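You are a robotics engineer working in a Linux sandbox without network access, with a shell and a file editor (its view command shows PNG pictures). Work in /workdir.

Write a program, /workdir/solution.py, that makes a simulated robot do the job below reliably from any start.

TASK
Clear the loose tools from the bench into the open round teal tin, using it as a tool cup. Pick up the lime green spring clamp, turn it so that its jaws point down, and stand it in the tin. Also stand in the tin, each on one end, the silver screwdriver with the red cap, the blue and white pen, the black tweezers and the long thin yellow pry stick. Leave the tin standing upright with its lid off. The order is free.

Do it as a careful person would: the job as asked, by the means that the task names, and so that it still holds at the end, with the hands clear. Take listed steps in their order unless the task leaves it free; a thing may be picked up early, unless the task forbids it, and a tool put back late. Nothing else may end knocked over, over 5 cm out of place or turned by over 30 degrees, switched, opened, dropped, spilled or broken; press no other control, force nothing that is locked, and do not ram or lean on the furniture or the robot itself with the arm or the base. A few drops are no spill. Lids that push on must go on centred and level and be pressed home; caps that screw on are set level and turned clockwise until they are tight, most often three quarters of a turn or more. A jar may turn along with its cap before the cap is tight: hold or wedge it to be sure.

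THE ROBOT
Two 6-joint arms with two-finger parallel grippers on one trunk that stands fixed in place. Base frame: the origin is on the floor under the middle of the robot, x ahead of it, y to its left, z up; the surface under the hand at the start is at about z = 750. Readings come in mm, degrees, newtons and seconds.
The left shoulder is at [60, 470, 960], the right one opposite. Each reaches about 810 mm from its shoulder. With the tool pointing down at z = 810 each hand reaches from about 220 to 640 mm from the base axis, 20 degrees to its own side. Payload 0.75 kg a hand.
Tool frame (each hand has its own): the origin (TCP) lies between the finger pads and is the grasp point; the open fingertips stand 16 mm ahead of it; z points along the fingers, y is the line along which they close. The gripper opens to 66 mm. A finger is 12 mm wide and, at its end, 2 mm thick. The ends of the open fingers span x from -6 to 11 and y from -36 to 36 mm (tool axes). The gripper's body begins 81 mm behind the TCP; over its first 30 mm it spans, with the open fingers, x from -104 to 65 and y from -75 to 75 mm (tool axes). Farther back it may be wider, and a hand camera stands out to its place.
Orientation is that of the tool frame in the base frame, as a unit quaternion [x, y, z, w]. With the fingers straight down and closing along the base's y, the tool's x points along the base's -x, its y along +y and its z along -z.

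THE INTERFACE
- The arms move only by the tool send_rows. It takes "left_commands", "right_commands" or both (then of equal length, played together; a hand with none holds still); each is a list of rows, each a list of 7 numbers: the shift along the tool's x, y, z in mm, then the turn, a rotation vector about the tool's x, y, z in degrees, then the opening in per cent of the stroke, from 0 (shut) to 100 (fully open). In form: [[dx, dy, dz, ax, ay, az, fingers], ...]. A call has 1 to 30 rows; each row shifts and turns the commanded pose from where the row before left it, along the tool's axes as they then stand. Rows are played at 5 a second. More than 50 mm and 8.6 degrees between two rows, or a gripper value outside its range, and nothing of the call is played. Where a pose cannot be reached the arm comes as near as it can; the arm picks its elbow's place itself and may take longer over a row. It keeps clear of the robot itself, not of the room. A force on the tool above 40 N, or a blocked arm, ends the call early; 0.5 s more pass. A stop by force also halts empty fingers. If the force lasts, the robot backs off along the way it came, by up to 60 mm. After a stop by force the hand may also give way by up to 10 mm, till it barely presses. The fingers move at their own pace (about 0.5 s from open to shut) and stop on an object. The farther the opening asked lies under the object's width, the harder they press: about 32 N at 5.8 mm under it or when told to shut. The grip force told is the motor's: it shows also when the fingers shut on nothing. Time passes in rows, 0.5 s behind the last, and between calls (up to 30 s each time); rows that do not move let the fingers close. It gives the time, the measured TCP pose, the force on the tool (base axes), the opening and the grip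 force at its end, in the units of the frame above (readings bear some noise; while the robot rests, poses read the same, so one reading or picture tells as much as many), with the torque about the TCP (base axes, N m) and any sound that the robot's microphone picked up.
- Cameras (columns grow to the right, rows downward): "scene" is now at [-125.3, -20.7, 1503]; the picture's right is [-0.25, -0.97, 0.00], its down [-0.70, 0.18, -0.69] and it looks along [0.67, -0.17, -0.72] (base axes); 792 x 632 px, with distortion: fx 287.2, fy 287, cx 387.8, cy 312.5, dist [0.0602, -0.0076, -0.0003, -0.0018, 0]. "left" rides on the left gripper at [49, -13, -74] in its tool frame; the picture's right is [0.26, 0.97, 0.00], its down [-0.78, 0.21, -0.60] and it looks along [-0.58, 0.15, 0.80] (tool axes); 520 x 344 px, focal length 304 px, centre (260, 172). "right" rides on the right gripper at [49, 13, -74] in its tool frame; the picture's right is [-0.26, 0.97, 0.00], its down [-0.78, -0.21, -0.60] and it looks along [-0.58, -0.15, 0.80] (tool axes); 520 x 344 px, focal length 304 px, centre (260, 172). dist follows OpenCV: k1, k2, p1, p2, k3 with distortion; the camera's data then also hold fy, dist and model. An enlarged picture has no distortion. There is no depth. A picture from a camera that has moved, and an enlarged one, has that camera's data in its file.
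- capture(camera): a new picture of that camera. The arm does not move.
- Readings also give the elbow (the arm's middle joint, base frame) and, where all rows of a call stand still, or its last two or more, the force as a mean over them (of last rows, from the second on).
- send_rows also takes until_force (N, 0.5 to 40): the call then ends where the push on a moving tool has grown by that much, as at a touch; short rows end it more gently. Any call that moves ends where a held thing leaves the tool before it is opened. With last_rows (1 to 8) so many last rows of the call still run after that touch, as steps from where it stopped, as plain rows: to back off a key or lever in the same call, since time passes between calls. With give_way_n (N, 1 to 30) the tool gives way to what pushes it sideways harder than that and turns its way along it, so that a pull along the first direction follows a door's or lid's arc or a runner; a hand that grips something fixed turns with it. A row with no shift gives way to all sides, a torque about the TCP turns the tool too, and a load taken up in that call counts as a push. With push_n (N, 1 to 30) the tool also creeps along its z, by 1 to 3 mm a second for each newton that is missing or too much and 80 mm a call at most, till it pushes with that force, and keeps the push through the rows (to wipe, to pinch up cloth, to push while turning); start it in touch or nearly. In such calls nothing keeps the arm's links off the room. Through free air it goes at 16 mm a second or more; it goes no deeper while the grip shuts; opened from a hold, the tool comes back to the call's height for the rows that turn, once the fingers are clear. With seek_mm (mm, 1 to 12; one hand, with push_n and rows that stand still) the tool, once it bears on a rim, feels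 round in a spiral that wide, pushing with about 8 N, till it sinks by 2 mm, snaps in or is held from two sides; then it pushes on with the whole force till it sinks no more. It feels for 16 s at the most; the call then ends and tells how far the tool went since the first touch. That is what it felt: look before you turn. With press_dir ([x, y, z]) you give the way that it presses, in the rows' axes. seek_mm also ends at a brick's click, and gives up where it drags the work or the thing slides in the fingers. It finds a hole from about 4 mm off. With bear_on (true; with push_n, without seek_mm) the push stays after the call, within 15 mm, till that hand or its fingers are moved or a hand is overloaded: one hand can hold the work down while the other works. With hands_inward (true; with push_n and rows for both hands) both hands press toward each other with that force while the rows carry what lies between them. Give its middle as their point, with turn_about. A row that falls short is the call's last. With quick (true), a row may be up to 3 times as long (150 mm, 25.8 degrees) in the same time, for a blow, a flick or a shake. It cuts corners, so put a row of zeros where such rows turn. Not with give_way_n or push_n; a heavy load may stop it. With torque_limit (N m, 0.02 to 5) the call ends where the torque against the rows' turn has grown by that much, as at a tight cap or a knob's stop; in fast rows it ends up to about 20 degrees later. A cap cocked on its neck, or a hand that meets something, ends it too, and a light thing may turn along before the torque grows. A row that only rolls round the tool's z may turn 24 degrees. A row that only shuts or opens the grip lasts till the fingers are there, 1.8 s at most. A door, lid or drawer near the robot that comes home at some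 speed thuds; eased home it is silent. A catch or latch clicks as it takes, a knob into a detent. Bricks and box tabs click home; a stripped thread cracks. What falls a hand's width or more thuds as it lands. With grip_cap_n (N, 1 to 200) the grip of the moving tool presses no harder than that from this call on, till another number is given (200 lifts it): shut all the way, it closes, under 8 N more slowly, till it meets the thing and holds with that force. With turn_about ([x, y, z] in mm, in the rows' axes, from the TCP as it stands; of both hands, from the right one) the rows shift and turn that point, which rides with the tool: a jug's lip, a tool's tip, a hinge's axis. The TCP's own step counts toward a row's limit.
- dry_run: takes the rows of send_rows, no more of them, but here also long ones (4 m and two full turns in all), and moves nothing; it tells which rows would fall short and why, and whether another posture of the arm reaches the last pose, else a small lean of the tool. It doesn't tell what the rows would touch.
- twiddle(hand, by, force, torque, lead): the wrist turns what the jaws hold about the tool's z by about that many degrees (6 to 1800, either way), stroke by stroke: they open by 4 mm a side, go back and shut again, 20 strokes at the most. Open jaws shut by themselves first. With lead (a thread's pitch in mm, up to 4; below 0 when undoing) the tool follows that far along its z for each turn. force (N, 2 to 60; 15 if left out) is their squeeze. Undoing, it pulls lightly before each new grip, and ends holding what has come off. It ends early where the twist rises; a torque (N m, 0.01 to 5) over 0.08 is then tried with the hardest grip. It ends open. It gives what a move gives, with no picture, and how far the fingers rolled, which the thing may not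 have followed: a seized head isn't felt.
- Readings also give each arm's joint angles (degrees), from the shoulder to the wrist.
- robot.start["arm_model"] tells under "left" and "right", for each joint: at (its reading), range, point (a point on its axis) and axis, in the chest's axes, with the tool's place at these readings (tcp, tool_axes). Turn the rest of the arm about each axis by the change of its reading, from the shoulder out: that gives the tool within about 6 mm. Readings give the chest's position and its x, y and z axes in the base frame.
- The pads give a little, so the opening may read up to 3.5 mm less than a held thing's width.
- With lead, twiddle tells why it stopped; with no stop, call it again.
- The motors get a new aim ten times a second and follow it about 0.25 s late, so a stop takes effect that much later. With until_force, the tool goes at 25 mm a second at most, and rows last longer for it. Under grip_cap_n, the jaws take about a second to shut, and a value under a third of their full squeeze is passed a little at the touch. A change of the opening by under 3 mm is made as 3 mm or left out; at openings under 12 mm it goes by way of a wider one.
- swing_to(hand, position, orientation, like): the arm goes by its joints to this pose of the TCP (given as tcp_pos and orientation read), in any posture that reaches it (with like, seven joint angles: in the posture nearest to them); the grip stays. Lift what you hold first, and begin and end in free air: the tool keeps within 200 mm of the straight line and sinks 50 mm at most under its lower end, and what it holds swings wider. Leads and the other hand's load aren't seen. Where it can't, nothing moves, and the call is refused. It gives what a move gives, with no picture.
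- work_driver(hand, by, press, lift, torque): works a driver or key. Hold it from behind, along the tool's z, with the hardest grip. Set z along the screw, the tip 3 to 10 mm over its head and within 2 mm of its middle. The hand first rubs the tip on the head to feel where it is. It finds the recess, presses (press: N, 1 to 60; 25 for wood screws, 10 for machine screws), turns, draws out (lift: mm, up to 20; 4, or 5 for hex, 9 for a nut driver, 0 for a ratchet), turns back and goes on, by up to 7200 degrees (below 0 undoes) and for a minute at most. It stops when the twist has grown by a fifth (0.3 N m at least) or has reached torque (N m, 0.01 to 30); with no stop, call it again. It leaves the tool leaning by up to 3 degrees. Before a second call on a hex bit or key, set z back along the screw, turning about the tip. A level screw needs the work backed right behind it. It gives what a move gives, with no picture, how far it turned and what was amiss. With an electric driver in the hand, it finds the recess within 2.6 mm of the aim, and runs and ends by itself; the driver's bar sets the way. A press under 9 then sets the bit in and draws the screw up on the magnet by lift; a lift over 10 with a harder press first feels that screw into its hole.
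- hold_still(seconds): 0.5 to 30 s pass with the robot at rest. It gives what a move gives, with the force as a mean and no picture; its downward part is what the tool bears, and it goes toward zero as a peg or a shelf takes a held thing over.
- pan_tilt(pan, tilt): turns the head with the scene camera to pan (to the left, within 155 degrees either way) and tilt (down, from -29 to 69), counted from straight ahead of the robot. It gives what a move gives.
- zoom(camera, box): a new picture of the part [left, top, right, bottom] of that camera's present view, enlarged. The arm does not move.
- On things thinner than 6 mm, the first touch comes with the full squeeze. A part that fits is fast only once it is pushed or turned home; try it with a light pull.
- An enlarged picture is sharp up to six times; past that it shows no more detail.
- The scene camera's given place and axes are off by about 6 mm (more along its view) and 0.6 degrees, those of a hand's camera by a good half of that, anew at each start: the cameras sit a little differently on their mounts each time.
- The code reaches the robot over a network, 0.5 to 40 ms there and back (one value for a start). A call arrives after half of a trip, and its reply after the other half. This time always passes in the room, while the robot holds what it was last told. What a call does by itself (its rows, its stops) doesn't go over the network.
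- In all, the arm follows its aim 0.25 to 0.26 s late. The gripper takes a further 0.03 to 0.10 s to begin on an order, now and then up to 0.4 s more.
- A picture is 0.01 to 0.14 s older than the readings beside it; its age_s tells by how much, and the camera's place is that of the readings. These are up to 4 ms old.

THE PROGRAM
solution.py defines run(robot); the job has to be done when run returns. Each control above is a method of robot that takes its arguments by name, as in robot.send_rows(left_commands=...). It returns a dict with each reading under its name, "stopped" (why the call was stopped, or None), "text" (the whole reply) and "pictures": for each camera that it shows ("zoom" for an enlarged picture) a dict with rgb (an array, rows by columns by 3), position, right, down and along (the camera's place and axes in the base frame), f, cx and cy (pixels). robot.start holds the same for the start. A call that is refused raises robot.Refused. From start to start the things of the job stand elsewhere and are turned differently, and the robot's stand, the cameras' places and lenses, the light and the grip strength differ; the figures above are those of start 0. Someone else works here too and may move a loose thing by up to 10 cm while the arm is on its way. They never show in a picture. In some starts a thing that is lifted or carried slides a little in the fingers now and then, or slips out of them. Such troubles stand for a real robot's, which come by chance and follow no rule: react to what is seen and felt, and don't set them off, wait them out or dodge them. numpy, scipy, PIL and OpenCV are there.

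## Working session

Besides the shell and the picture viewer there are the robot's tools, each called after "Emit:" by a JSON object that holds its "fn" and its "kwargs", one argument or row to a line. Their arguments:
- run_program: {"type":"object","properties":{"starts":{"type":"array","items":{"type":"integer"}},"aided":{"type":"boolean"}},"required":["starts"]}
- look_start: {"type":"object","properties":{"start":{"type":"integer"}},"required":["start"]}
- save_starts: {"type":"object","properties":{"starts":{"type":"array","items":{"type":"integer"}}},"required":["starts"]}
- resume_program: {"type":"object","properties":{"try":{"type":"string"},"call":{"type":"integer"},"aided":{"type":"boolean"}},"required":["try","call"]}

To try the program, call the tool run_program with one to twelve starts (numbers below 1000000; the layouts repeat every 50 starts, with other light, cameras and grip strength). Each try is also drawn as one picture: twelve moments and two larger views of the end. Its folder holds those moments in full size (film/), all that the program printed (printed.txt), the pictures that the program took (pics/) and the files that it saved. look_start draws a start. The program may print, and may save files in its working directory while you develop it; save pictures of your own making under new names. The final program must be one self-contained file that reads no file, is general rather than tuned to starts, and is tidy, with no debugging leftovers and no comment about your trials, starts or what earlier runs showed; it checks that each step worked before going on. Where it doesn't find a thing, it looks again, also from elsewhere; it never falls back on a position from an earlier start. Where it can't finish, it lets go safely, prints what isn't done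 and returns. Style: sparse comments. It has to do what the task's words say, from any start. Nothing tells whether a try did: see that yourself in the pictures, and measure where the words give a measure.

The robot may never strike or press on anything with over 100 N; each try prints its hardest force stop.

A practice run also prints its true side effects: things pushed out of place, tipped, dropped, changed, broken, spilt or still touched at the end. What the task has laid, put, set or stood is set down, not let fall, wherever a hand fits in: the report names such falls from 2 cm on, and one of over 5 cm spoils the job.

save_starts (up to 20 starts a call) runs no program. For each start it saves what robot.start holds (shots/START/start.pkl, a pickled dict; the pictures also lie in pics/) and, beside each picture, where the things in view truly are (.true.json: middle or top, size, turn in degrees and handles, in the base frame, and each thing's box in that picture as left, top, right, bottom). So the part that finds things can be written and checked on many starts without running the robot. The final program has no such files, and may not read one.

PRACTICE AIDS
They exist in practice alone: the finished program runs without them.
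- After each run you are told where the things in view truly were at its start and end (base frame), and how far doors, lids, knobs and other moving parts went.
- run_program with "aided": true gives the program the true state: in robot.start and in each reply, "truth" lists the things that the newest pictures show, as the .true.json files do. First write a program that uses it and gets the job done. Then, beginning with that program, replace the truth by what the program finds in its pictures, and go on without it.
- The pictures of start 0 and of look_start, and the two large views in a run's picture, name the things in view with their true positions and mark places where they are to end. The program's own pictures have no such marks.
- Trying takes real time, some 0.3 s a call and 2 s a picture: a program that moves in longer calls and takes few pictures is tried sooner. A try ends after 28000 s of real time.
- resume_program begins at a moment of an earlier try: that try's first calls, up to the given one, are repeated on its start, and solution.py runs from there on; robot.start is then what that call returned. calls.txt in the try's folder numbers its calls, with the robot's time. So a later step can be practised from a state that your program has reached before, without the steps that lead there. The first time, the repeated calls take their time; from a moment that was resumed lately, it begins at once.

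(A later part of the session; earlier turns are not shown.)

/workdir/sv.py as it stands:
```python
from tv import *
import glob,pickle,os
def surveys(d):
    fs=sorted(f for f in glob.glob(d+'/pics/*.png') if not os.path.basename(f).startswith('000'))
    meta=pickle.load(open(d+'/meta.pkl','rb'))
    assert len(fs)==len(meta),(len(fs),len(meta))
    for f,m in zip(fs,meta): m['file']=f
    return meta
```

```bash
cd /workdir && cat src/arm.py src/cam.py src/dbg.py
```

```text
# ---------------------------------------------------------------- arms

class Arm:
    """Moves one arm, leading each joint by as much as friction makes it lag."""

    def __init__(self, robot, hand):
        self.robot, self.hand = robot, hand
        self.read(robot.start)
        self.command = (self.p, self.R)
        self.sense = np.zeros(6)
        self.opening = 66.0

    def read(self, reply):
        self.p = np.array(reply[self.hand + "_tcp_pos"], float)
        self.R = Rotation.from_quat(reply[self.hand + "_orientation"]).as_matrix()
        self.q = ik(self.hand, self.p, self.R)
        self.force = np.array(reply[self.hand + "_force"], float)
        self.width = reply[self.hand + "_grip_width"]

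    def lead(self, q, sense):
        reach = np.linalg.norm((arm_frames(self.hand, q)[1] - SHOULDER[self.hand])[:2])
        return sense * np.array([0.15, 0.72 if sense[1] > 0 else 0.1 + 0.0034 * reach, 0.35, 0.2, 0.3, 0.2])

    def send(self, poses, opening=None):
        """Plays commanded poses; returns whether they all ran."""
        if opening is not None:
            self.opening = opening
        rows, ends = [], []
        p0, R0 = self.command
        for p, R in poses:
            twist = spin_of(R0.T @ R)
            n = int(max(np.linalg.norm(p - p0) / 48, np.linalg.norm(twist) / 8.4)) + 1
            for i in range(n):
                shift = (R0 @ spin(twist * i / n)).T @ (p - p0) / n
                rows.append([*map(float, shift), *map(float, twist / n), float(np.clip(self.opening / 0.66, 0, 100))])
                ends.append((p0 + (p - p0) * (i + 1) / n, R0 @ spin(twist * (i + 1) / n)))
            p0, R0 = p, R
        for i in range(0, len(rows), 30):
            reply = self.robot.send_rows(**{self.hand + "_commands": rows[i:i + 30]})
            self.read(reply)
            self.command = ends[min(i + 30, len(rows)) - 1]
            if reply["stopped"] or "short by" in reply["text"]:
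                self.command, self.sense = (self.p, self.R), np.zeros(6)
                return False
        return True

    def follow(self, path, opening=None, fresh=False):
        trim = np.clip(ik(self.hand, *self.command) - self.q - self.lead(self.q, self.sense), -0.6, 0.6) * (not fresh)
        poses, turning_point, before = [], self.q, self.sense
        for q in path:
            moved = np.abs(q - turning_point) > 0.07
            self.sense = np.where(moved, np.sign(q - turning_point), self.sense)
            turning_point = np.where(moved, q, turning_point)
            kept = trim * (self.sense == before) * np.exp(-np.abs(q - self.q) / 12)
            poses.append(fk(self.hand, q + self.lead(q, self.sense) + kept))
        return self.send(poses, opening)

    def line(self, p, R=None, step=20.0, opening=None, fresh=False):
        R = self.R if R is None else R
        twist = spin_of(R @ self.R.T)
        n = int(max(np.linalg.norm(p - self.p) / step, np.linalg.norm(twist) / (0.25 * step))) + 1
        parts = np.linspace(0, 1, n + 1)[1:, None]
        path = ik(self.hand, self.p + parts * (p - self.p), spin(parts * twist) @ self.R)
        return self.follow(path, opening, fresh)

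    def resync(self):
        """Makes up for any drift between the robot's commanded pose and the one kept here."""
        p, R = fk(self.hand, self.q + self.lead(self.q, self.sense))
        if np.linalg.norm(self.command[0] - p) > 7 or np.linalg.norm(spin_of(self.command[1] @ R.T)) > 1.5:
            self.command = (p, R)

    def grip(self, opening, rows, rise=0.0):
        """Sets the fingers. A small rise of the command takes weight off the hand without lifting it."""
        if not self.send([(self.command[0] + rise * UP, self.command[1])] * rows, opening):
            self.send([self.command] * rows)

    def feel(self, end, rise=UP, point=np.zeros(3), step=2.0):
        """Leads a point of the tool frame down the line that rises from end, until something holds the hand back."""
        self.line(self.p - step * rise)
        lags, forces, steered = [], [], np.zeros(3)
        for _ in range(8 + int((self.p + self.R @ point - end) @ rise / step)):
            offset = self.p + self.R @ point - end
            if offset[2] < 0:
                return
            lags.append(self.p[2] - self.command[0][2])
            forces.append(self.force[2])
            steer = np.clip(steered - 0.45 * (offset - rise * offset[2] / rise[2]), -7, 7) - steered
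            steered += steer
            if not self.send([(self.command[0] - step * rise + steer, self.command[1])]):
                return
            behind = self.p[2] - self.command[0][2] - np.median(lags[-6:])
            harder = self.force[2] - np.median(forces[-6:])
            if len(lags) > 1 and (behind > 1 and harder > 3 or behind > 7):
                return


# ---------------------------------------------------------------- cameras

def ramp(x, low, high):
    return np.clip((x - low) / (high - low), 0, 1)


def colour_maps(logs):
    """How much each pixel is of each colour. Black and dull are log scales, of use only in differences."""
    r, g, b = logs.transpose(2, 0, 1)
    red, blue = r - g, b - g
    wood = ramp(red, -0.03, 0.04) * ramp(red, 0.5, 0.4) * ramp(red - blue, 0.2, 0.32) * ramp(red - blue, 1.25, 1.05)
    lit = (wood > 0.9) & (g > 4.0)
    light = logs.max(-1) - (np.median(r[lit]) if lit.any() else 5.1)
    return {
        "lime": ramp(red, -0.02, -0.14) * ramp(blue - red, -0.1, -0.3),
        "yellow": ramp(blue + red, -0.4, -0.7) * ramp(red, -0.08, 0.0) * ramp(red, 0.42, 0.3),
        "blue": ramp(blue, 0.2, 0.45) * ramp(red, 0.1, 0.0),
        "red": ramp(red, 0.5, 0.8) * ramp(blue, -0.35, -0.15),
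        "grey": ramp(np.abs(red - blue + 0.05), 0.4, 0.2) * ramp(np.abs(red), 0.25, 0.15) * ramp(light, -1.7, -1.2),
        "teal": ramp(red, -0.1, -0.25) * ramp(blue, -0.3, -0.15) * ramp(blue, 0.35, 0.2),
        "wood": wood * ramp(light, -1.3, -0.9),
        "black": -light / 0.7,
        "dull": -r,
    }


class View:
    """A picture and its camera."""

    def __init__(self, picture):
        self.position = np.array(picture["position"], float)
        axes = np.array([picture[k] for k in ("right", "down", "along")], float).T
        self.axes = Rotation.from_matrix(axes).as_matrix()
        self.f = np.array([picture["f"], picture.get("fy", picture["f"])], float)
        self.centre = np.array([picture["cx"], picture["cy"]], float)
        self.dist = picture.get("dist")
        self.size = np.array(picture["rgb"].shape[1::-1])
        self.logs = np.log(cv2.GaussianBlur(picture["rgb"].astype(np.float32), (0, 0), 0.8) + 10)
        self.as_read, self.change = (self.position, self.axes), None
        maps = colour_maps(self.logs)
        self.layer = {name: i for i, name in enumerate(maps)}
        self.maps = np.concatenate(list(maps.values())).astype(np.float32)
        self.clear = np.ones(picture["rgb"].shape[:2], np.float32)

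    def since(self, earlier, target):
        """Takes over the correction of an earlier view from the same place, and notes what has changed near the target."""
        self.position = self.position + earlier.position - earlier.as_read[0]
        self.axes = earlier.axes @ earlier.as_read[1].T @ self.axes
        creep = np.c_[np.eye(2), self.project(target) - earlier.project(target)]
        self.change = self.logs - cv2.warpAffine(earlier.logs, creep, self.logs.shape[1::-1], borderMode=cv2.BORDER_REPLICATE)
        return self

    def project(self, points):
        d = (np.asarray(points, np.float32) - self.position.astype(np.float32)) @ self.axes.astype(np.float32)
        xy = d[..., :2] / np.maximum(d[..., 2:], 1)
        if self.dist is not None:
            r2 = (xy**2).sum(-1, keepdims=True)
            xy = xy * (1 + self.dist[0] * r2 + self.dist[1] * r2**2)
        return self.centre.astype(np.float32) + self.f.astype(np.float32) * xy

    def on_level(self, pixels, z):
        xy = (np.asarray(pixels, float) - self.centre) / self.f
        d = np.concatenate([xy, np.ones_like(xy[..., :1])], -1) @ self.axes.T
        return self.position + d * (z - self.position[2]) / np.minimum(d[..., 2:], -1e-3)

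    def pixels_of(self, colour):
        i, height = self.layer[colour], self.size[1]
        return self.maps[i * height:(i + 1) * height]

    def colour_at(self, uv, colours):
        """Colours names one map, or one for each place along the last axis of the pixels."""
        rows = np.array([self.layer[c] for c in np.atleast_1d(colours)], np.float32) * int(self.size[1])
        return lookup(self.maps, uv[..., 0] - 0.5, np.clip(uv[..., 1] - 0.5, 0, int(self.size[1]) - 1) + rows)

    def seen_at(self, uv):
        return lookup(self.clear, uv[..., 0] - 0.5, uv[..., 1] - 0.5, cv2.BORDER_CONSTANT)

    def hide(self, points, margin=0):
        """Leaves out the part of the picture that a body with these corners covers."""
        hull = cv2.convexHull(np.clip(self.project(points), -9999, 9999).astype(np.int32))
        cv2.fillConvexPoly(self.clear, hull, 0)
        cv2.polylines(self.clear, [hull], True, 0, 2 * int(margin) + 1)

    def hide_fingers(self, arm):
        h = arm.width / 2
        for side in (-1, 1):
            corners = [(x, side * y, z) for xs, ys, z in (((-4, 8), (h, h + 2), 16), ((-22, 22), (h + 6, h + 30), -45))
                       for x in xs for y in ys]
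            self.hide(arm.p + np.array(corners) @ arm.R.T, self.f[0] / 50)


def lookup(image, u, v, border=cv2.BORDER_REPLICATE):
    rows = (np.resize(a.astype(np.float32, copy=False), (a.size // 256 + 1, 256)) for a in (u, v))
    found = cv2.remap(image, *rows, cv2.INTER_LINEAR, borderMode=border)
    return found.reshape(-1, *image.shape[2:])[:u.size].reshape(u.shape + image.shape[2:])


def box_corners(centre, half):
    return centre + np.array([(x, y, z) for x in (-1, 1) for y in (-1, 1) for z in (-1, 1)]) * half


def pillar(centre, radius, top):
    ring = centre * [1, 1, 0] + radius * heading(np.arange(0, 360, 20.0))
    return np.concatenate([ring + BENCH * UP, ring + top * UP])


import pickle, time, os, traceback
LOG = open('log.txt', 'w'); META = []; TRUTH = []; STATE = dict(n=0, t=0)
NAMES = dict(screwdriver='red capped screwdriver', pen='blue pen', tweezers='black tweezers', stick='yellow pry stick', clamp='lime spring clamp')
def fmt(x):
    if isinstance(x, (float, np.floating)): return '%.2f' % x
    if isinstance(x, np.ndarray): return '[' + ' '.join('%.1f' % v for v in x.ravel()) + ']'
    return str(x)
def log(*a): LOG.write('%3d ' % STATE['n'] + ' '.join(fmt(x) for x in a) + '\n'); LOG.flush()
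class Spy:
    def __init__(self, robot): self.r = robot; self.start = robot.start; self.Refused = robot.Refused
    def __getattr__(self, name):
        def call(**k):
            reply = getattr(self.r, name)(**k); STATE['n'] += 1; STATE['t'] = reply.get('time_s', STATE['t'])
            if name not in ('zoom', 'capture'):
                import re
                shape = re.sub(r'[-0-9.]+', '#', reply['text'])
                for line in shape.splitlines():
                    if line not in STATE.setdefault('lines', set()) and name == 'send_rows' and STATE['n'] > 2 or 'short' in line or 'reach' in line:
                        log('TEXT', reply['text'].splitlines()[shape.splitlines().index(line)][:300])
                    STATE['lines'].add(line)
            if reply.get('stopped'): log('STOP', reply['stopped'])
            if name in ('zoom', 'capture'):
                TRUTH[:] = reply.get('truth', [])
                META.append(dict(n=STATE['n'], truth=list(TRUTH), keys=[x for x in reply if x not in ('pictures', 'truth', 'text')]))
            return reply
        return call
def spy(owner, name, before=None, after=None):
    f = owner[name] if isinstance(owner, dict) else getattr(owner, name)
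    def g(*a, **k):
        if before: before(*a, **k)
        r = f(*a, **k)
        if after: after(r, *a, **k)
        return r
    if isinstance(owner, dict): owner[name] = g
    else: setattr(owner, name, g)
def keep(tag, **k):
    if META: META[-1].setdefault('fits', []).append(dict(tag=tag, **k))
def cams(views): return [(v.position, v.axes) for v in views]
def lean(t): return 'lean %.0f@%.0f' % (np.degrees(np.arccos(t.rise[2])), bearing(t.rise))
G = globals()
def a_near(r, views, tool, off, askew, on_wood=False):
    if not on_wood:
        log('  near', r[1], (r[0].middle - tool.middle)[:2], float(wrap(bearing(r[0].axis) - bearing(tool.axis)))); keep('near', tool=vars(r[0]), prior=vars(tool))
spy(G, 'lying_near', after=a_near)
def a_any(r, view, name, allowed): STATE.setdefault('any', []).append('%s %.2f' % (name[:3], r[1]))
spy(G, 'lying_anywhere', after=a_any)
def a_tin(r, views, seeds): STATE.setdefault('any', []).append('tin %.2f' % r[1]); STATE['tin'] = r[1]
spy(G, 'tin_near', after=a_tin)
spy(G, 'find_lid', after=lambda r, v: STATE.setdefault('any', []).append('lid %.2f' % r[1]))
def a_survey(r, job):
    b = job.bench
    log('SURVEY t=%.0f' % STATE['t'], ', '.join(STATE.pop('any', [])), 'tin', b.tin, *[n[:3] + fmt(np.array([*t.middle[:2], bearing(t.axis)])) for n, t in b.lying.items()])
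    keep('survey', tin=b.tin, lid=b.lid, lying={n: vars(t) for n, t in b.lying.items()})
    if not os.path.exists('bench.pkl') and b.room is not None:
        pickle.dump(dict(tin=b.tin, lid=b.lid, lying={n: (t.middle, t.axis) for n, t in b.lying.items()}, room=b.room.astype(np.float16), headroom=b.headroom.astype(np.float16)), open('bench.pkl', 'wb'))
spy(Job, 'survey', before=lambda j: STATE.pop('any', 0), after=a_survey)
spy(Job, 'pick', before=lambda j, g, t: log('PICK', t.name, g.hand, np.array([g.end, g.reach, g.tilt, g.roll, g.skew, g.cost])), after=lambda r, j, g, t: log('  lifted', j.arms[g.hand].width, 'grip z', j.taken[1][2] - g.pose(t)[0][2]))
spy(Job, 'relay', before=lambda j, g, t, s: log('RELAY to', s.middle[:2], float(bearing(s.axis))))
spy(Job, 'lay', before=lambda j, g, p, R: log('  lay', p))
def a_feel(r, arm, end, rise=UP, point=np.zeros(3), step=2.0):
    o = arm.p + arm.R @ point - end; log('  felt', bool(o[2] > 0), arm.p - STATE['p0'], 'astray', (o - rise * o[2] / rise[2])[:2], 'force', arm.force)
spy(Arm, 'feel', before=lambda arm, *a, **k: STATE.update(p0=arm.p), after=a_feel)
def a_align(r, view, tin): log('  align', r, 'tin', STATE['tin'], tin[:2], spin_of(view.axes @ STATE['cam'][1].T), view.position - STATE['cam'][0]); keep('align', cam=cams([view]), tin=tin)
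spy(G, 'align_on_tin', before=lambda v, t: STATE.update(cam=(v.position, v.axes)), after=a_align)
def a_standing(r, views, tool, tin, off):
    log('    in', tool.name, r[1], r[0].foot - tin - [0, 0, 3], lean(r[0])); keep('standing', tool=vars(r[0]), prior=vars(tool), cam=cams(views), tin=tin)
spy(G, 'standing_near', after=a_standing)
def a_held(r, views, tool, reach, tin, off, askew):
    log('  held', r[1], r[0].foot - tool.foot, '%.1f deg' % np.degrees(np.arccos(np.clip(r[0].rise @ tool.rise, -1, 1))), 'tin', STATE['tin']); keep('held', tool=vars(r[0]), prior=vars(tool), cam=cams(views), tin=tin, reach=reach)
spy(G, 'held_near', after=a_held)
def a_way(r, bench, grasp, blocked):
    STATE['floor'] = r[0]; log('  way', (r[0] - bench.tin)[:2], 'lean %.0f@%.0f' % (np.degrees(np.arccos(r[2][2])), bearing(r[2])), 'az %.0f' % bearing(r[1][:, 2]))
spy(G, 'way_in', after=a_way)
def a_lower(r, job, grasp, earlier, spot, blocked):
    arm = job.arms[grasp.hand]
    log('  DOWN' if r else '  NOT IN', (arm.p + arm.R @ grasp.foot if r else blocked[-1] if blocked else np.zeros(3)) - job.bench.tin - [0, 0, 3])
def b_sync(arm): STATE['c0'] = arm.command
def a_sync(r, arm):
    if arm.command is not STATE['c0']: log('RESYNC', arm.hand, STATE['c0'][0] - arm.command[0], spin_of(STATE['c0'][1] @ arm.command[1].T))
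spy(Arm, 'resync', before=b_sync, after=a_sync)
spy(Job, 'lower_in', after=a_lower)
def a_route(r, bench, hand, start, goal, opening, load, other):
    gap = path_gap(bench, hand, r, opening, load, other)
    if gap.min() < 8: log('  tight route', hand, gap[0], gap.min(), gap[-1])
spy(G, 'route', after=a_route)
TRACE = open('trace.txt', 'w')
def a_read(r, arm, reply):
    if hasattr(arm, 'command'):
        import inspect
        who = [f.function for f in inspect.stack(0)[2:7] if f.function not in ('g', 'send', 'follow')]
        TRACE.write('%3d %s %-14s p %s cmd-p %s F %s w %.1f/%.0f g %.0f q %s\n' % (STATE['n'], arm.hand[0], '<'.join(who[:2]), fmt(arm.p), fmt(STATE['cmd'] - arm.p), fmt(arm.force), arm.width, arm.opening, reply[arm.hand + '_finger_force'], np.round(arm.q).astype(int))); TRACE.flush()
spy(Arm, 'read', after=a_read)
spy(Arm, 'send', before=lambda arm, poses, *a, **k: STATE.update(cmd=poses[-1][0]))
_init = Setback.__init__
def _setback(self, *a): log('SETBACK', *a); _init(self, *a)
Setback.__init__ = _setback
_run = run
def run(robot):
    try: _run(Spy(robot))
    except Exception: log(traceback.format_exc()); print(traceback.format_exc()[-600:])
    finally:
        log('END t=%.0f' % STATE['t']); pickle.dump(META, open('meta.pkl', 'wb'))
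```

```bash
cd /workdir && cat src/see.py; cat ev.py show.py
```

```text
# ---------------------------------------------------------------- seeing

# Stretches of each tool from its tail to its head: where the stretch ends, its colour, and there
# how far its two arms lie from the middle, their half width and their half height.
SHAPES = {
    "clamp": [(0, "lime", 15, 2.2, 5), (46, "lime", 4.3, 4, 5), (77, "lime", 2.7, 2.7, 5)],
    "open clamp": [(0, "lime", 4.2, 2.2, 5), (46, "lime", 4.5, 4, 5), (77, "lime", 9.7, 2.7, 5)],
    "screwdriver": [(0, "red", 0, 5.5, 5.5), (10, "red", 0, 5.5, 5.5), (10.1, "grey", 0, 3, 3), (45, "grey", 0, 3, 3),
                    (49, "grey", 0, 4.5, 4.5), (94, "grey", 0, 4.5, 4.5), (103, "grey", 0, 2, 2),
                    (103.1, "black", 0, 1, 1), (128, "black", 0, 1, 1)],
    "pen": [(0, "blue", 0, 3, 3), (4, "blue", 0, 5.5, 5.5), (38, "blue", 0, 5.5, 5.5), (97, "grey", 0, 4.7, 4.7),
            (126, "blue", 0, 4.7, 4.7), (136, "blue", 0, 1, 1)],
    "tweezers": [(0, "black", 0, 1, 3.5), (16, "black", 0.8, 0.8, 4), (62, "black", 3.6, 0.8, 4.5), (112, "black", 4.4, 0.6, 1.2)],
    "stick": [(0, "yellow", 0, 2.5, 2.5), (114, "yellow", 0, 2.5, 2.5), (124, "yellow", 0, 0.8, 0.8)],
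}


def outline(shape, step):
    """Stations along a shape, with one more beyond each end."""
    ends, colours, *sizes = zip(*SHAPES[shape])
    count = round(ends[-1] / step)
    along = np.concatenate([[-2], (np.arange(count) + 0.5) * ends[-1] / count, [ends[-1] + 2]])
    part = np.clip(np.searchsorted(ends, along), 0, len(ends) - 1)
    return along, np.array(colours)[part], *(np.interp(along, ends, size) for size in sizes)


def standing_out(view, shape, tail, axis, across, step, tin, on_wood):
    """For each pose and station: how well the tool stands out from both its sides, and whether that is in view."""
    along, colours, spread, half_width, half_height = outline(shape, step)
    middle = (tail[:, None] + along[:, None] * axis[:, None]).astype(np.float32)
    sight = view.position - (tail + along.mean() * axis)
    sideways = unit(np.cross(axis, sight))
    facing = (sideways * across).sum(-1, keepdims=True)
    flat, edgewise = np.abs(facing), np.sqrt(np.maximum(1 - facing**2, 0))
    half = np.where(spread > 0, half_width * flat + half_height * edgewise, np.hypot(half_width * flat, half_height * edgewise))
    uv = view.project(middle)
    wide = view.project(middle + sideways[:, None]) - uv
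    arm = view.project(middle + spread[:, None] * (np.sign(facing) * across)[:, None]) - uv if spread.any() else 0
    inner = arm + np.maximum(half - spread * flat, 0)[..., None] / 2 * wide
    outer = arm + (half + 1 + 0.3 * step)[..., None] * wide
    probes = uv + np.stack([inner, -inner, outer, -outer])
    a, b, left, right = view.colour_at(probes, colours)
    value = np.clip((a + b) / 2 - np.maximum(left, right), -0.2, 1)
    if view.change is not None:
        a, b, left, right = lookup(view.change, probes[..., 0] - 0.5, probes[..., 1] - 0.5)
        fresh = np.minimum(*(np.abs((a + b) / 2 - side).sum(-1) for side in (left, right))) - np.abs(left - right).sum(-1) / 4
        value = 0.4 * value + 0.6 * np.clip(fresh / 0.7, 0, 1)
    if on_wood:
        value *= view.colour_at(uv + np.stack([outer + 2 * wide, -outer - 2 * wide]), "wood").mean(0)**2
    seen = view.seen_at(uv) * np.where(colours == "red", 2.5, 1)
    if tin is not None:
        seen *= over_rim(view, middle, tin) * np.linalg.norm(np.cross(axis, unit(sight)), axis=-1, keepdims=True)
    return value, seen


def over_rim(view, points, tin):
    """Whether the camera sees points that are in or above the tin."""
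    sight = view.position - points
    back = (TIN_RIM - points[..., 2]) / sight[..., 2]
    mouth = np.hypot(points[..., 0] + back * sight[..., 0] - tin[0], points[..., 1] + back * sight[..., 1] - tin[1])
    return np.where(back > 0, ramp(mouth, TIN_BORE, TIN_BORE - 2), 1)


def match(views, shape, poses, step, tin=None, on_wood=False):
    """About 0.8 where the views show the whole tool plainly, and below 0 where it is missing."""
    values = []
    for view in views:
        value, seen = standing_out(view, shape, *poses, step, tin, on_wood)
        beyond = (seen * np.maximum(value, 0))[:, [0, -1]].sum(1)
        values.append(((seen * (value - 0.15))[:, 1:-1].sum(1) - beyond) / (value.shape[1] - 2))
    return (np.mean(values, 0) + np.min(values, 0)) / 2


def clamp_match(views, tin):
    """A measure of how well a clamp in the tin explains the lime there; its arms hide too much for outlines."""
    along, _, spread, _, _ = (a[1:-1] for a in outline("clamp", 5.0))
    patches = []
    for view in views:
        zone = np.zeros_like(view.clear)
        cv2.fillConvexPoly(zone, cv2.convexHull(view.project(pillar(tin, 46, TIN_RIM + 24)).astype(np.int32)), 1)
        v, u = np.nonzero(view.pixels_of("lime") * zone > 0.5)
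        patches.append((np.c_[u, v] + 0.5)[RANDOM.permutation(len(u))[:60]])

    def measure(tail, axis, across):
        arms = tail[:, None, None] + along[:, None] * axis[:, None, None] + np.outer([-1, 1], spread)[..., None] * across[:, None, None]
        total = 0
        for view, pixels in zip(views, patches):
            uv = view.project(arms)
            seen = view.seen_at(uv) * over_rim(view, arms, tin)
            total = total + (seen * (view.colour_at(uv, "lime") - 0.8)).mean((1, 2))
            if len(pixels):
                first, span = uv[:, :, None, 0], uv[:, :, None, -1] - uv[:, :, None, 0]
                part = np.clip(((pixels - first) * span).sum(-1) / ((span**2).sum(-1) + 1), 0, 1)
                apart = np.linalg.norm(pixels - first - part[..., None] * span, axis=-1).min(1)
                apart *= np.linalg.norm(view.position - tin) / view.f[0]
                total = total + (1 / (1 + (apart / 7)**2)).mean(1)
        return total / len(views)

    return measure


def climb(score, seeds, spread, climbers=16, rounds=14, brood=30):
    """The best parameters found by random steps from the best seeds. Score takes them and a coarseness."""
    values = np.concatenate([score(part, 7.0) for part in np.array_split(seeds, len(seeds) // 4000 + 1)])
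    best = []
    for _ in range(min(climbers, len(seeds))):
        best.append(seeds[values.argmax()])
        values[(np.abs(seeds - best[-1]) <= spread).all(1)] = -np.inf
    best = np.array(best)
    for i in range(rounds):
        keep = max(2, round(climbers * 0.87**i))
        best = best[:keep]
        steps = RANDOM.standard_t(3, (len(best), brood * climbers // keep, len(spread))) * spread * 0.8**i
        steps *= RANDOM.random(steps.shape) < 0.7
        steps[:, 0] = 0
        tried = best[:, None] + steps
        values = score(tried.reshape(-1, len(spread)), 5.0 if i < rounds / 3 else 2.5).reshape(len(best), -1)
        best = tried[np.arange(len(best)), values.argmax(1)][np.argsort(-values.max(1))]
    return best[0], values.max()


def spots_of(view, colour, z, count):
    """Random places on the level z at which the picture shows thin things of a colour."""
    image = view.pixels_of(colour)
    if colour == "black":
        image = ramp(cv2.morphologyEx(image, cv2.MORPH_TOPHAT, np.ones((25, 25))), 0.4, 0.9)
    v, u = np.nonzero(image * view.clear > 0.5)
    chosen = RANDOM.permutation(len(u))[:count]
    return view.on_level(np.c_[u[chosen], v[chosen]] + 0.5, z)


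def lying_poses(name, params):
    axis = heading(params[:, 2])
    middle = np.c_[params[:, :2], np.full(len(params), BENCH + TOOLS[name]["height"] / 2)]
    return middle - axis * TOOLS[name]["length"] / 2, axis, np.cross(UP, axis)


def lying_near(views, tool, off, askew, on_wood=False):
    """The tool as seen near where it is thought to lie, and how well it matches."""
    thought, doubt = np.array([*tool.middle[:2], bearing(tool.axis)]), np.array([off, off, askew])

    def score(params, step):
        value = match(views, tool.name, lying_poses(tool.name, params), step, on_wood=on_wood)
        return value - 0.01 * (((params - thought) / doubt)**2).sum(1)

    found, value = climb(score, thought + 1.4 * doubt * RANDOM.normal(size=(3000, 3)), np.array([2.5, 2.5, 2.5]), 8)
    return Lying(tool.name, found, heading(found[2])), value


def lying_anywhere(view, name, allowed):
    """The best match for a tool among the allowed places, and how good it is."""
    length = TOOLS[name]["length"]
    key = SHAPES[name][0][1]
    spots = spots_of(view, key, BENCH + 4, 60000)
    spots = spots[allowed(spots)]
    if not len(spots):
        return None, -1.0
    cells = np.unique(np.round(spots[:, :2] / 6), axis=0, return_index=True)[1]
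    spots = spots[RANDOM.choice(cells, 16000)]
    angles = RANDOM.uniform(0, 360, len(spots))
    ends, colours = zip(*[part[:2] for part in SHAPES[name]])
    keyed = [s for s in range(1, length) if colours[np.searchsorted(ends, s)] == key]
    middles = spots + (length / 2 - RANDOM.choice(keyed, len(spots)))[:, None] * heading(angles)

    def score(params, step):
        return match([view], name, lying_poses(name, params), step, on_wood=True) - ~allowed(params)

    found, _ = climb(score, np.c_[middles[:, :2], angles], np.array([4.0, 4.0, 3.0]))
    tools = [lying_near([view], Lying(name, found, end * heading(found[2])), 5, 2, True) for end in (1, -1)]
    return max(tools, key=lambda pair: pair[1])


def upright_poses(name, end, foot, rise, across):
    across = unit(across - (across * rise).sum(-1, keepdims=True) * rise)
    return (foot + TOOLS[name]["length"] * rise, -rise, across) if end > 0 else (foot, rise, across)


def held_near(views, tool, reach, tin, off, askew):
    """The tool, held at reach above its foot, as seen near where it is thought to hang, and how well it matches."""
    shape = "open clamp" if tool.name == "clamp" else tool.name
    doubt = np.array([off, off, 0.7 * off, *[reach * np.radians(askew)] * 2])

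    def pose(params):
        rise = unit(reach * tool.rise + params[:, 3:] @ np.eye(2, 3))
        return tool.foot + params[:, :3] + reach * (tool.rise - rise), rise

    def score(params, step):
        poses = upright_poses(tool.name, tool.end, *pose(params), tool.across)
        return match(views, shape, poses, step, tin) - 0.02 * np.log1p((params / doubt)**2 / 2).sum(1)

    found, value = climb(score, doubt * RANDOM.standard_t(5, (16000, 5)), np.full(5, 3.0), rounds=16, brood=40)
    foot, rise = pose(found[None])
    return Upright(tool.name, tool.end, foot[0], rise[0], tool.across), value


def standing_near(views, tool, tin, off):
    """A tool in the tin as seen, its foot thought to be within about off of where it was, and how well it matches."""
    room = TIN_BORE - min(tool.spec["half_width"], 4)
    mouth = tool.foot + tool.rise * (TIN_RIM - tool.foot[2]) / tool.rise[2]
    thought = np.array([*(tool.foot - tin)[:2], tool.foot[2] - TIN_FLOOR, *(mouth - tin)[:2], bearing(tool.across) / 6])

    def pose(params):
        foot = np.append(tin[:2], TIN_FLOOR) + params[:, :3]
        return foot, unit(np.append(tin[:2], TIN_RIM) + params[:, 3:5] @ np.eye(2, 3) - foot), heading(6 * params[:, 5])

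    def score(params, step):
        radii = np.stack([np.hypot(params[:, 0], params[:, 1]), np.hypot(params[:, 3], params[:, 4])])
        cost = 0.01 * np.maximum(0, radii - room).sum(0) + 0.002 * np.abs(params[:, 2]) + 0.01 * np.maximum(0, -3 - params[:, 2])
        cost += 0.015 * np.log1p(((params - thought)[:, :2]**2).sum(1) / off**2) + 0.1 * np.maximum(0, params[:, 2] - 45)
        poses = upright_poses(tool.name, tool.end, *pose(params))
        return (lime(*poses) if lime else match(views, tool.name, poses, step, tin)) - cost

    lime = clamp_match(views, tin) if tool.name == "clamp" else None
    count = 6000
    near = thought + RANDOM.normal(size=(count // 3, 6)) * 3
    mouths = heading(RANDOM.uniform(0, 360, count)) * room * RANDOM.random((count, 1))**0.3
    far = np.c_[thought[:2] + RANDOM.normal(size=(count, 2)) * off, RANDOM.exponential(4, count), mouths[:, :2], RANDOM.uniform(0, 30, count)]
    found, value = climb(score, np.concatenate([near, far]), np.full(6, 2.5), rounds=16, brood=40)
    foot, rise, across = pose(found[None])
    return Upright(tool.name, tool.end, foot[0], rise[0], upright_poses(tool.name, 1, foot, rise, across)[2][0]), value


def tin_match(view, centres, step, turns=None):
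    """How well the picture shows an open tin at each of the places, the camera being turned by turns."""
    gap = 0.6 + 0.35 * step
    toward = bearing(view.position - centres)[:, None]
    ring = heading(toward + np.linspace(0, 360, round(120 / step), endpoint=False))
    far = heading(toward + np.linspace(95, 265, round(60 / step)))
    wall = heading(toward + np.repeat([-85, 85], round(24 / step)))
    base = heading(toward + np.linspace(-60, 60, round(24 / step)))
    levels = np.tile(np.linspace(BENCH + 8, TIN_RIM - 2, round(24 / step)), 2)[:, None]

    def read(colour, ways, radius, z):
        points = centres[:, None] + radius * ways + (z - BENCH) * UP
        if turns is not None:
            points = view.position + (points - view.position) @ turns
        uv = view.project(points)
        return view.colour_at(uv, colour), view.seen_at(uv)

    def edge(colour, ways, radius, z, contrast):
        (inside, seen), (outside, _) = (read(colour, ways, radius + way * gap, z) for way in (-1, 1))
        return (np.clip((inside - outside) / contrast, -0.3, 1) * seen).mean(1)

    rim = np.clip((read("black", ring, TIN_BORE - gap - 0.5, TIN_RIM)[0] - read("black", ring, TIN_BORE + 1, TIN_RIM)[0]) / 0.5, -0.3, 1)
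    teal = read("teal", ring, TIN_BORE - 4, TIN_RIM)[0].mean(1)
    sides = 0.8 * edge("dull", far, TIN_RADIUS, TIN_RIM, 0.9) + 0.5 * edge("dull", wall, TIN_RADIUS, levels, 0.6)
    bodiless = ramp(read("black", base, TIN_RADIUS, BENCH + 28)[0], 0.7, 0.3).mean(1)
    return (sides + 0.7 * edge("dull", base, TIN_RADIUS, BENCH, 0.4) + 1.5 * rim.mean(1) + 0.5 * teal - 1.5 * bodiless) / 4


def tin_near(views, seeds):
    """The tin's place, sought from the seeds, and how well it matches."""
    def score(xy, step):
        return np.mean([tin_match(view, xy @ np.eye(2, 3) + BENCH * UP, step) for view in views], 0)

    if not len(seeds):
        return None, -1.0
    seeds = seeds[RANDOM.integers(len(seeds), size=5000), :2] + RANDOM.normal(size=(5000, 2)) * 6
    found, value = climb(score, seeds, np.full(2, 3.0), 8, 12, 16)
    return np.append(found, BENCH), value


def find_lid(view):
    """The lid's place and how well it matches: a teal disc with wood around it."""
    ring = heading(np.arange(0, 360, 15.0))

    def score(xy, step):
        def share(colour, radius):
            uv = view.project((xy @ np.eye(2, 3) + LID_TOP * UP)[:, None] + radius * ring)
            return (view.colour_at(uv, colour) * view.seen_at(uv)).mean(1)

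        return (share("teal", 15) + share("teal", LID_RADIUS - 2) - share("teal", LID_RADIUS + 3) + share("wood", 46)) / 3

    spots = spots_of(view, "teal", LID_TOP, 4000)
    if not len(spots):
        return None, -1.0
    found, value = climb(score, spots[:, :2], np.full(2, 3.0), 8, 10, 16)
    return np.append(found, BENCH), value


def hide_tin(bench, view):
    view.hide(pillar(bench.tin, TIN_RADIUS + 3, TIN_RIM), 1)
    for tool in bench.standing.values():
        view.hide(box_corners(tool.points()[:, None], 7).reshape(-1, 3), 1)


def draw_charts(bench, view):
    """Whatever is not wood, nor a thing of the job, may be equipment as tall as the picture allows."""
    hide_tin(bench, view)
    if bench.lid is not None:
        view.hide(pillar(bench.lid, LID_RADIUS + 3, LID_TOP), 2)
    for tool in bench.lying.values():
        view.hide(np.concatenate([pillar(end, tool.spec["half_width"], BENCH + 10) for end in tool.points()[::8]]), 1)
    cells = CHART_CORNER + CHART_CELL * np.stack(np.indices(CHART_SIZE), -1)
    u, v = np.moveaxis(view.project(cells) - 0.5, -1, 0)
    bare, warmth = view.pixels_of("wood"), view.logs[..., 0] - view.logs[..., 2]
    usual = np.median(lookup(warmth, u[..., 0], v[..., 0])[lookup(bare, u[..., 0], v[..., 0]) > 0.5])
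    bare = ndimage.median_filter(np.maximum(bare * (warmth < usual + 0.2), 1 - view.clear), 3)
    wood = lookup(ndimage.grey_opening(bare, 5), u, v, cv2.BORDER_CONSTANT) > 0.5
    patches, _ = ndimage.label(ndimage.binary_erosion(wood[..., 0], iterations=7))
    wide = np.isin(patches, 1 + np.flatnonzero(np.bincount(patches.ravel())[1:] > 150))
    top = ndimage.binary_dilation(wide, iterations=13, mask=wood[..., 0])
    behind_edge = np.cumsum(top, 0) > 3
    solid = np.logical_and.accumulate(~wood, 2) & behind_edge[..., None] & (cells[..., 2] <= BENCH + EQUIPMENT_HEIGHT)
    bench.room = CHART_CELL * ndimage.distance_transform_edt(top)
    bench.headroom = CHART_CELL * ndimage.distance_transform_edt(~solid) - CHART_CELL / 2


def align_on_tin(view, tin):
    """Corrects the camera of a view so that it sees the tin where that stands; returns how well it matches."""
    look = unit(np.append(tin[:2], TIN_RIM) - view.position)
    side = unit(np.cross(look, UP))
    frame = np.array([side, np.cross(look, side), look])
    doubt = np.array([6.0, 6.0, 4.0, 4.0, 12.0])

    # The turn of the camera about its three axes, and its place: round the tin in height, and along its view.
    def camera(params):
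        orbit = spin(params[:, 3:4] * side)
        shift = (orbit @ look) * (params[:, 4:] - distance) + distance * look
        return orbit @ spin(params[:, :3] * [1, 1, 2] @ frame), shift

    def score(params, step):
        turns, shift = camera(params)
        return tin_match(view, tin - shift, step, turns) - 0.01 * ((params / doubt)**2).sum(1)

    distance = np.linalg.norm(np.append(tin[:2], TIN_RIM) - view.position)
    seeds = RANDOM.normal(size=(8000, 5)) * doubt * [1, 1, 0.3, 0.5, 0.5]
    found, value = climb(score, seeds, np.array([0.5, 0.5, 1.0, 2.0, 5.0]), 8, 16, 40)
    turns, shift = camera(found[None])
    view.axes, view.position = turns[0] @ view.axes, view.position + shift[0]
    return value
"""Anomalies in the logs of tries."""
import sys,re,glob
for d in sys.argv[1:]:
    L=open(d+'/log.txt').read().splitlines(); out=[]; cur=''
    for l in L:
        w=l.split()
        if len(w)<2: continue
        if w[1]=='PICK': cur=w[2][:3]+w[3][0].upper(); out.append(cur)
        elif w[1]=='RELAY': out.append('relay')
        elif w[1]=='SETBACK': out.append('<<%s:%s>>'%(w[0],' '.join(w[2:])))
        elif w[1]=='STOP': out.append('<<%s:STOP %s>>'%(w[0],' '.join(w[6:16])))
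        elif w[1]=='NOT': z=float(w[-1].strip(']')); out.append('<%s:notin %s>'%(w[0],'%.0f'%z if z>-500 else 'unseen'))
        elif w[1]=='DOWN': out.append('z%.0f'%float(w[-1].strip(']')))
        elif w[1]=='tight': out.append('<%s:tight %s>'%(w[0],' '.join(w[3:])))
        elif w[1]=='felt' and w[2]=='False' and not (cur[:3]=='cla' and float(l.split(']')[0].split()[-1])<-50): out.append('<%s:nofeel>'%w[0])
        elif w[1]=='held' and float(w[2])<(0.2 if cur[:3]=="scr" else 0.3): out.append('<%s:held %s>'%(w[0],w[2]))
        elif w[1]=='near' and float(w[2])<0.25: out.append('<%s:near %s>'%(w[0],w[2]))
        elif w[1]=='align' and float(w[2])<0.5: out.append('<%s:align %s>'%(w[0],w[2]))
        elif w[1]=='in' and float(w[3])<(0.7 if w[2]=='clamp' else 0.08): out.append('<%s:%s %s>'%(w[0],w[2][:3],w[3]))
        elif w[1]=='RESYNC': out.append('<%s:resync>'%w[0])
        elif w[1]=='END': out.append(w[2])
        elif w[1].startswith('Traceback'): out.append('<<TRACEBACK>>')
    print(d.split('/')[-1],' '.join(out))
"""show.py run call... : pictures at these calls with the fits drawn"""
from sv import *
d=sys.argv[1]; M=surveys(d); ims=[]
for n in map(int,sys.argv[3:]):
    i=max(k for k,m in enumerate(M) if m['n']<=n); m=M[i]; v=view_of(m)
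    v.rgb=(255*(v.rgb/255.)**0.7).astype(np.uint8)
    for f in m.get('fits',[])+(M[i+1].get('fits',[]) if m['file'].endswith('zoom.png') and i+1<len(M) else []):
        if f['tag']=='near' and not m['file'].endswith('zoom.png'):
            t=f['tool']; draw(v,Lying(t['name'],t['middle'],t['axis']).points(),r=1.5)
        if f['tag'] in('held','standing'):
            t=f['tool']; v.position,v.axes=f['cam'][0 if m['file'].endswith('zoom.png') else 1]
            draw(v,Upright(t['name'],t['end'],t['foot'],t['rise'],t['across']).points()[::2],r=1.2 if v.size[0]<600 else 2)
    cv2.putText(v.rgb,str(m['n']),(5,25),0,0.8,(255,255,0),2); ims.append(v.rgb)
sheet(ims,int(sys.argv[2]),520,370)
```

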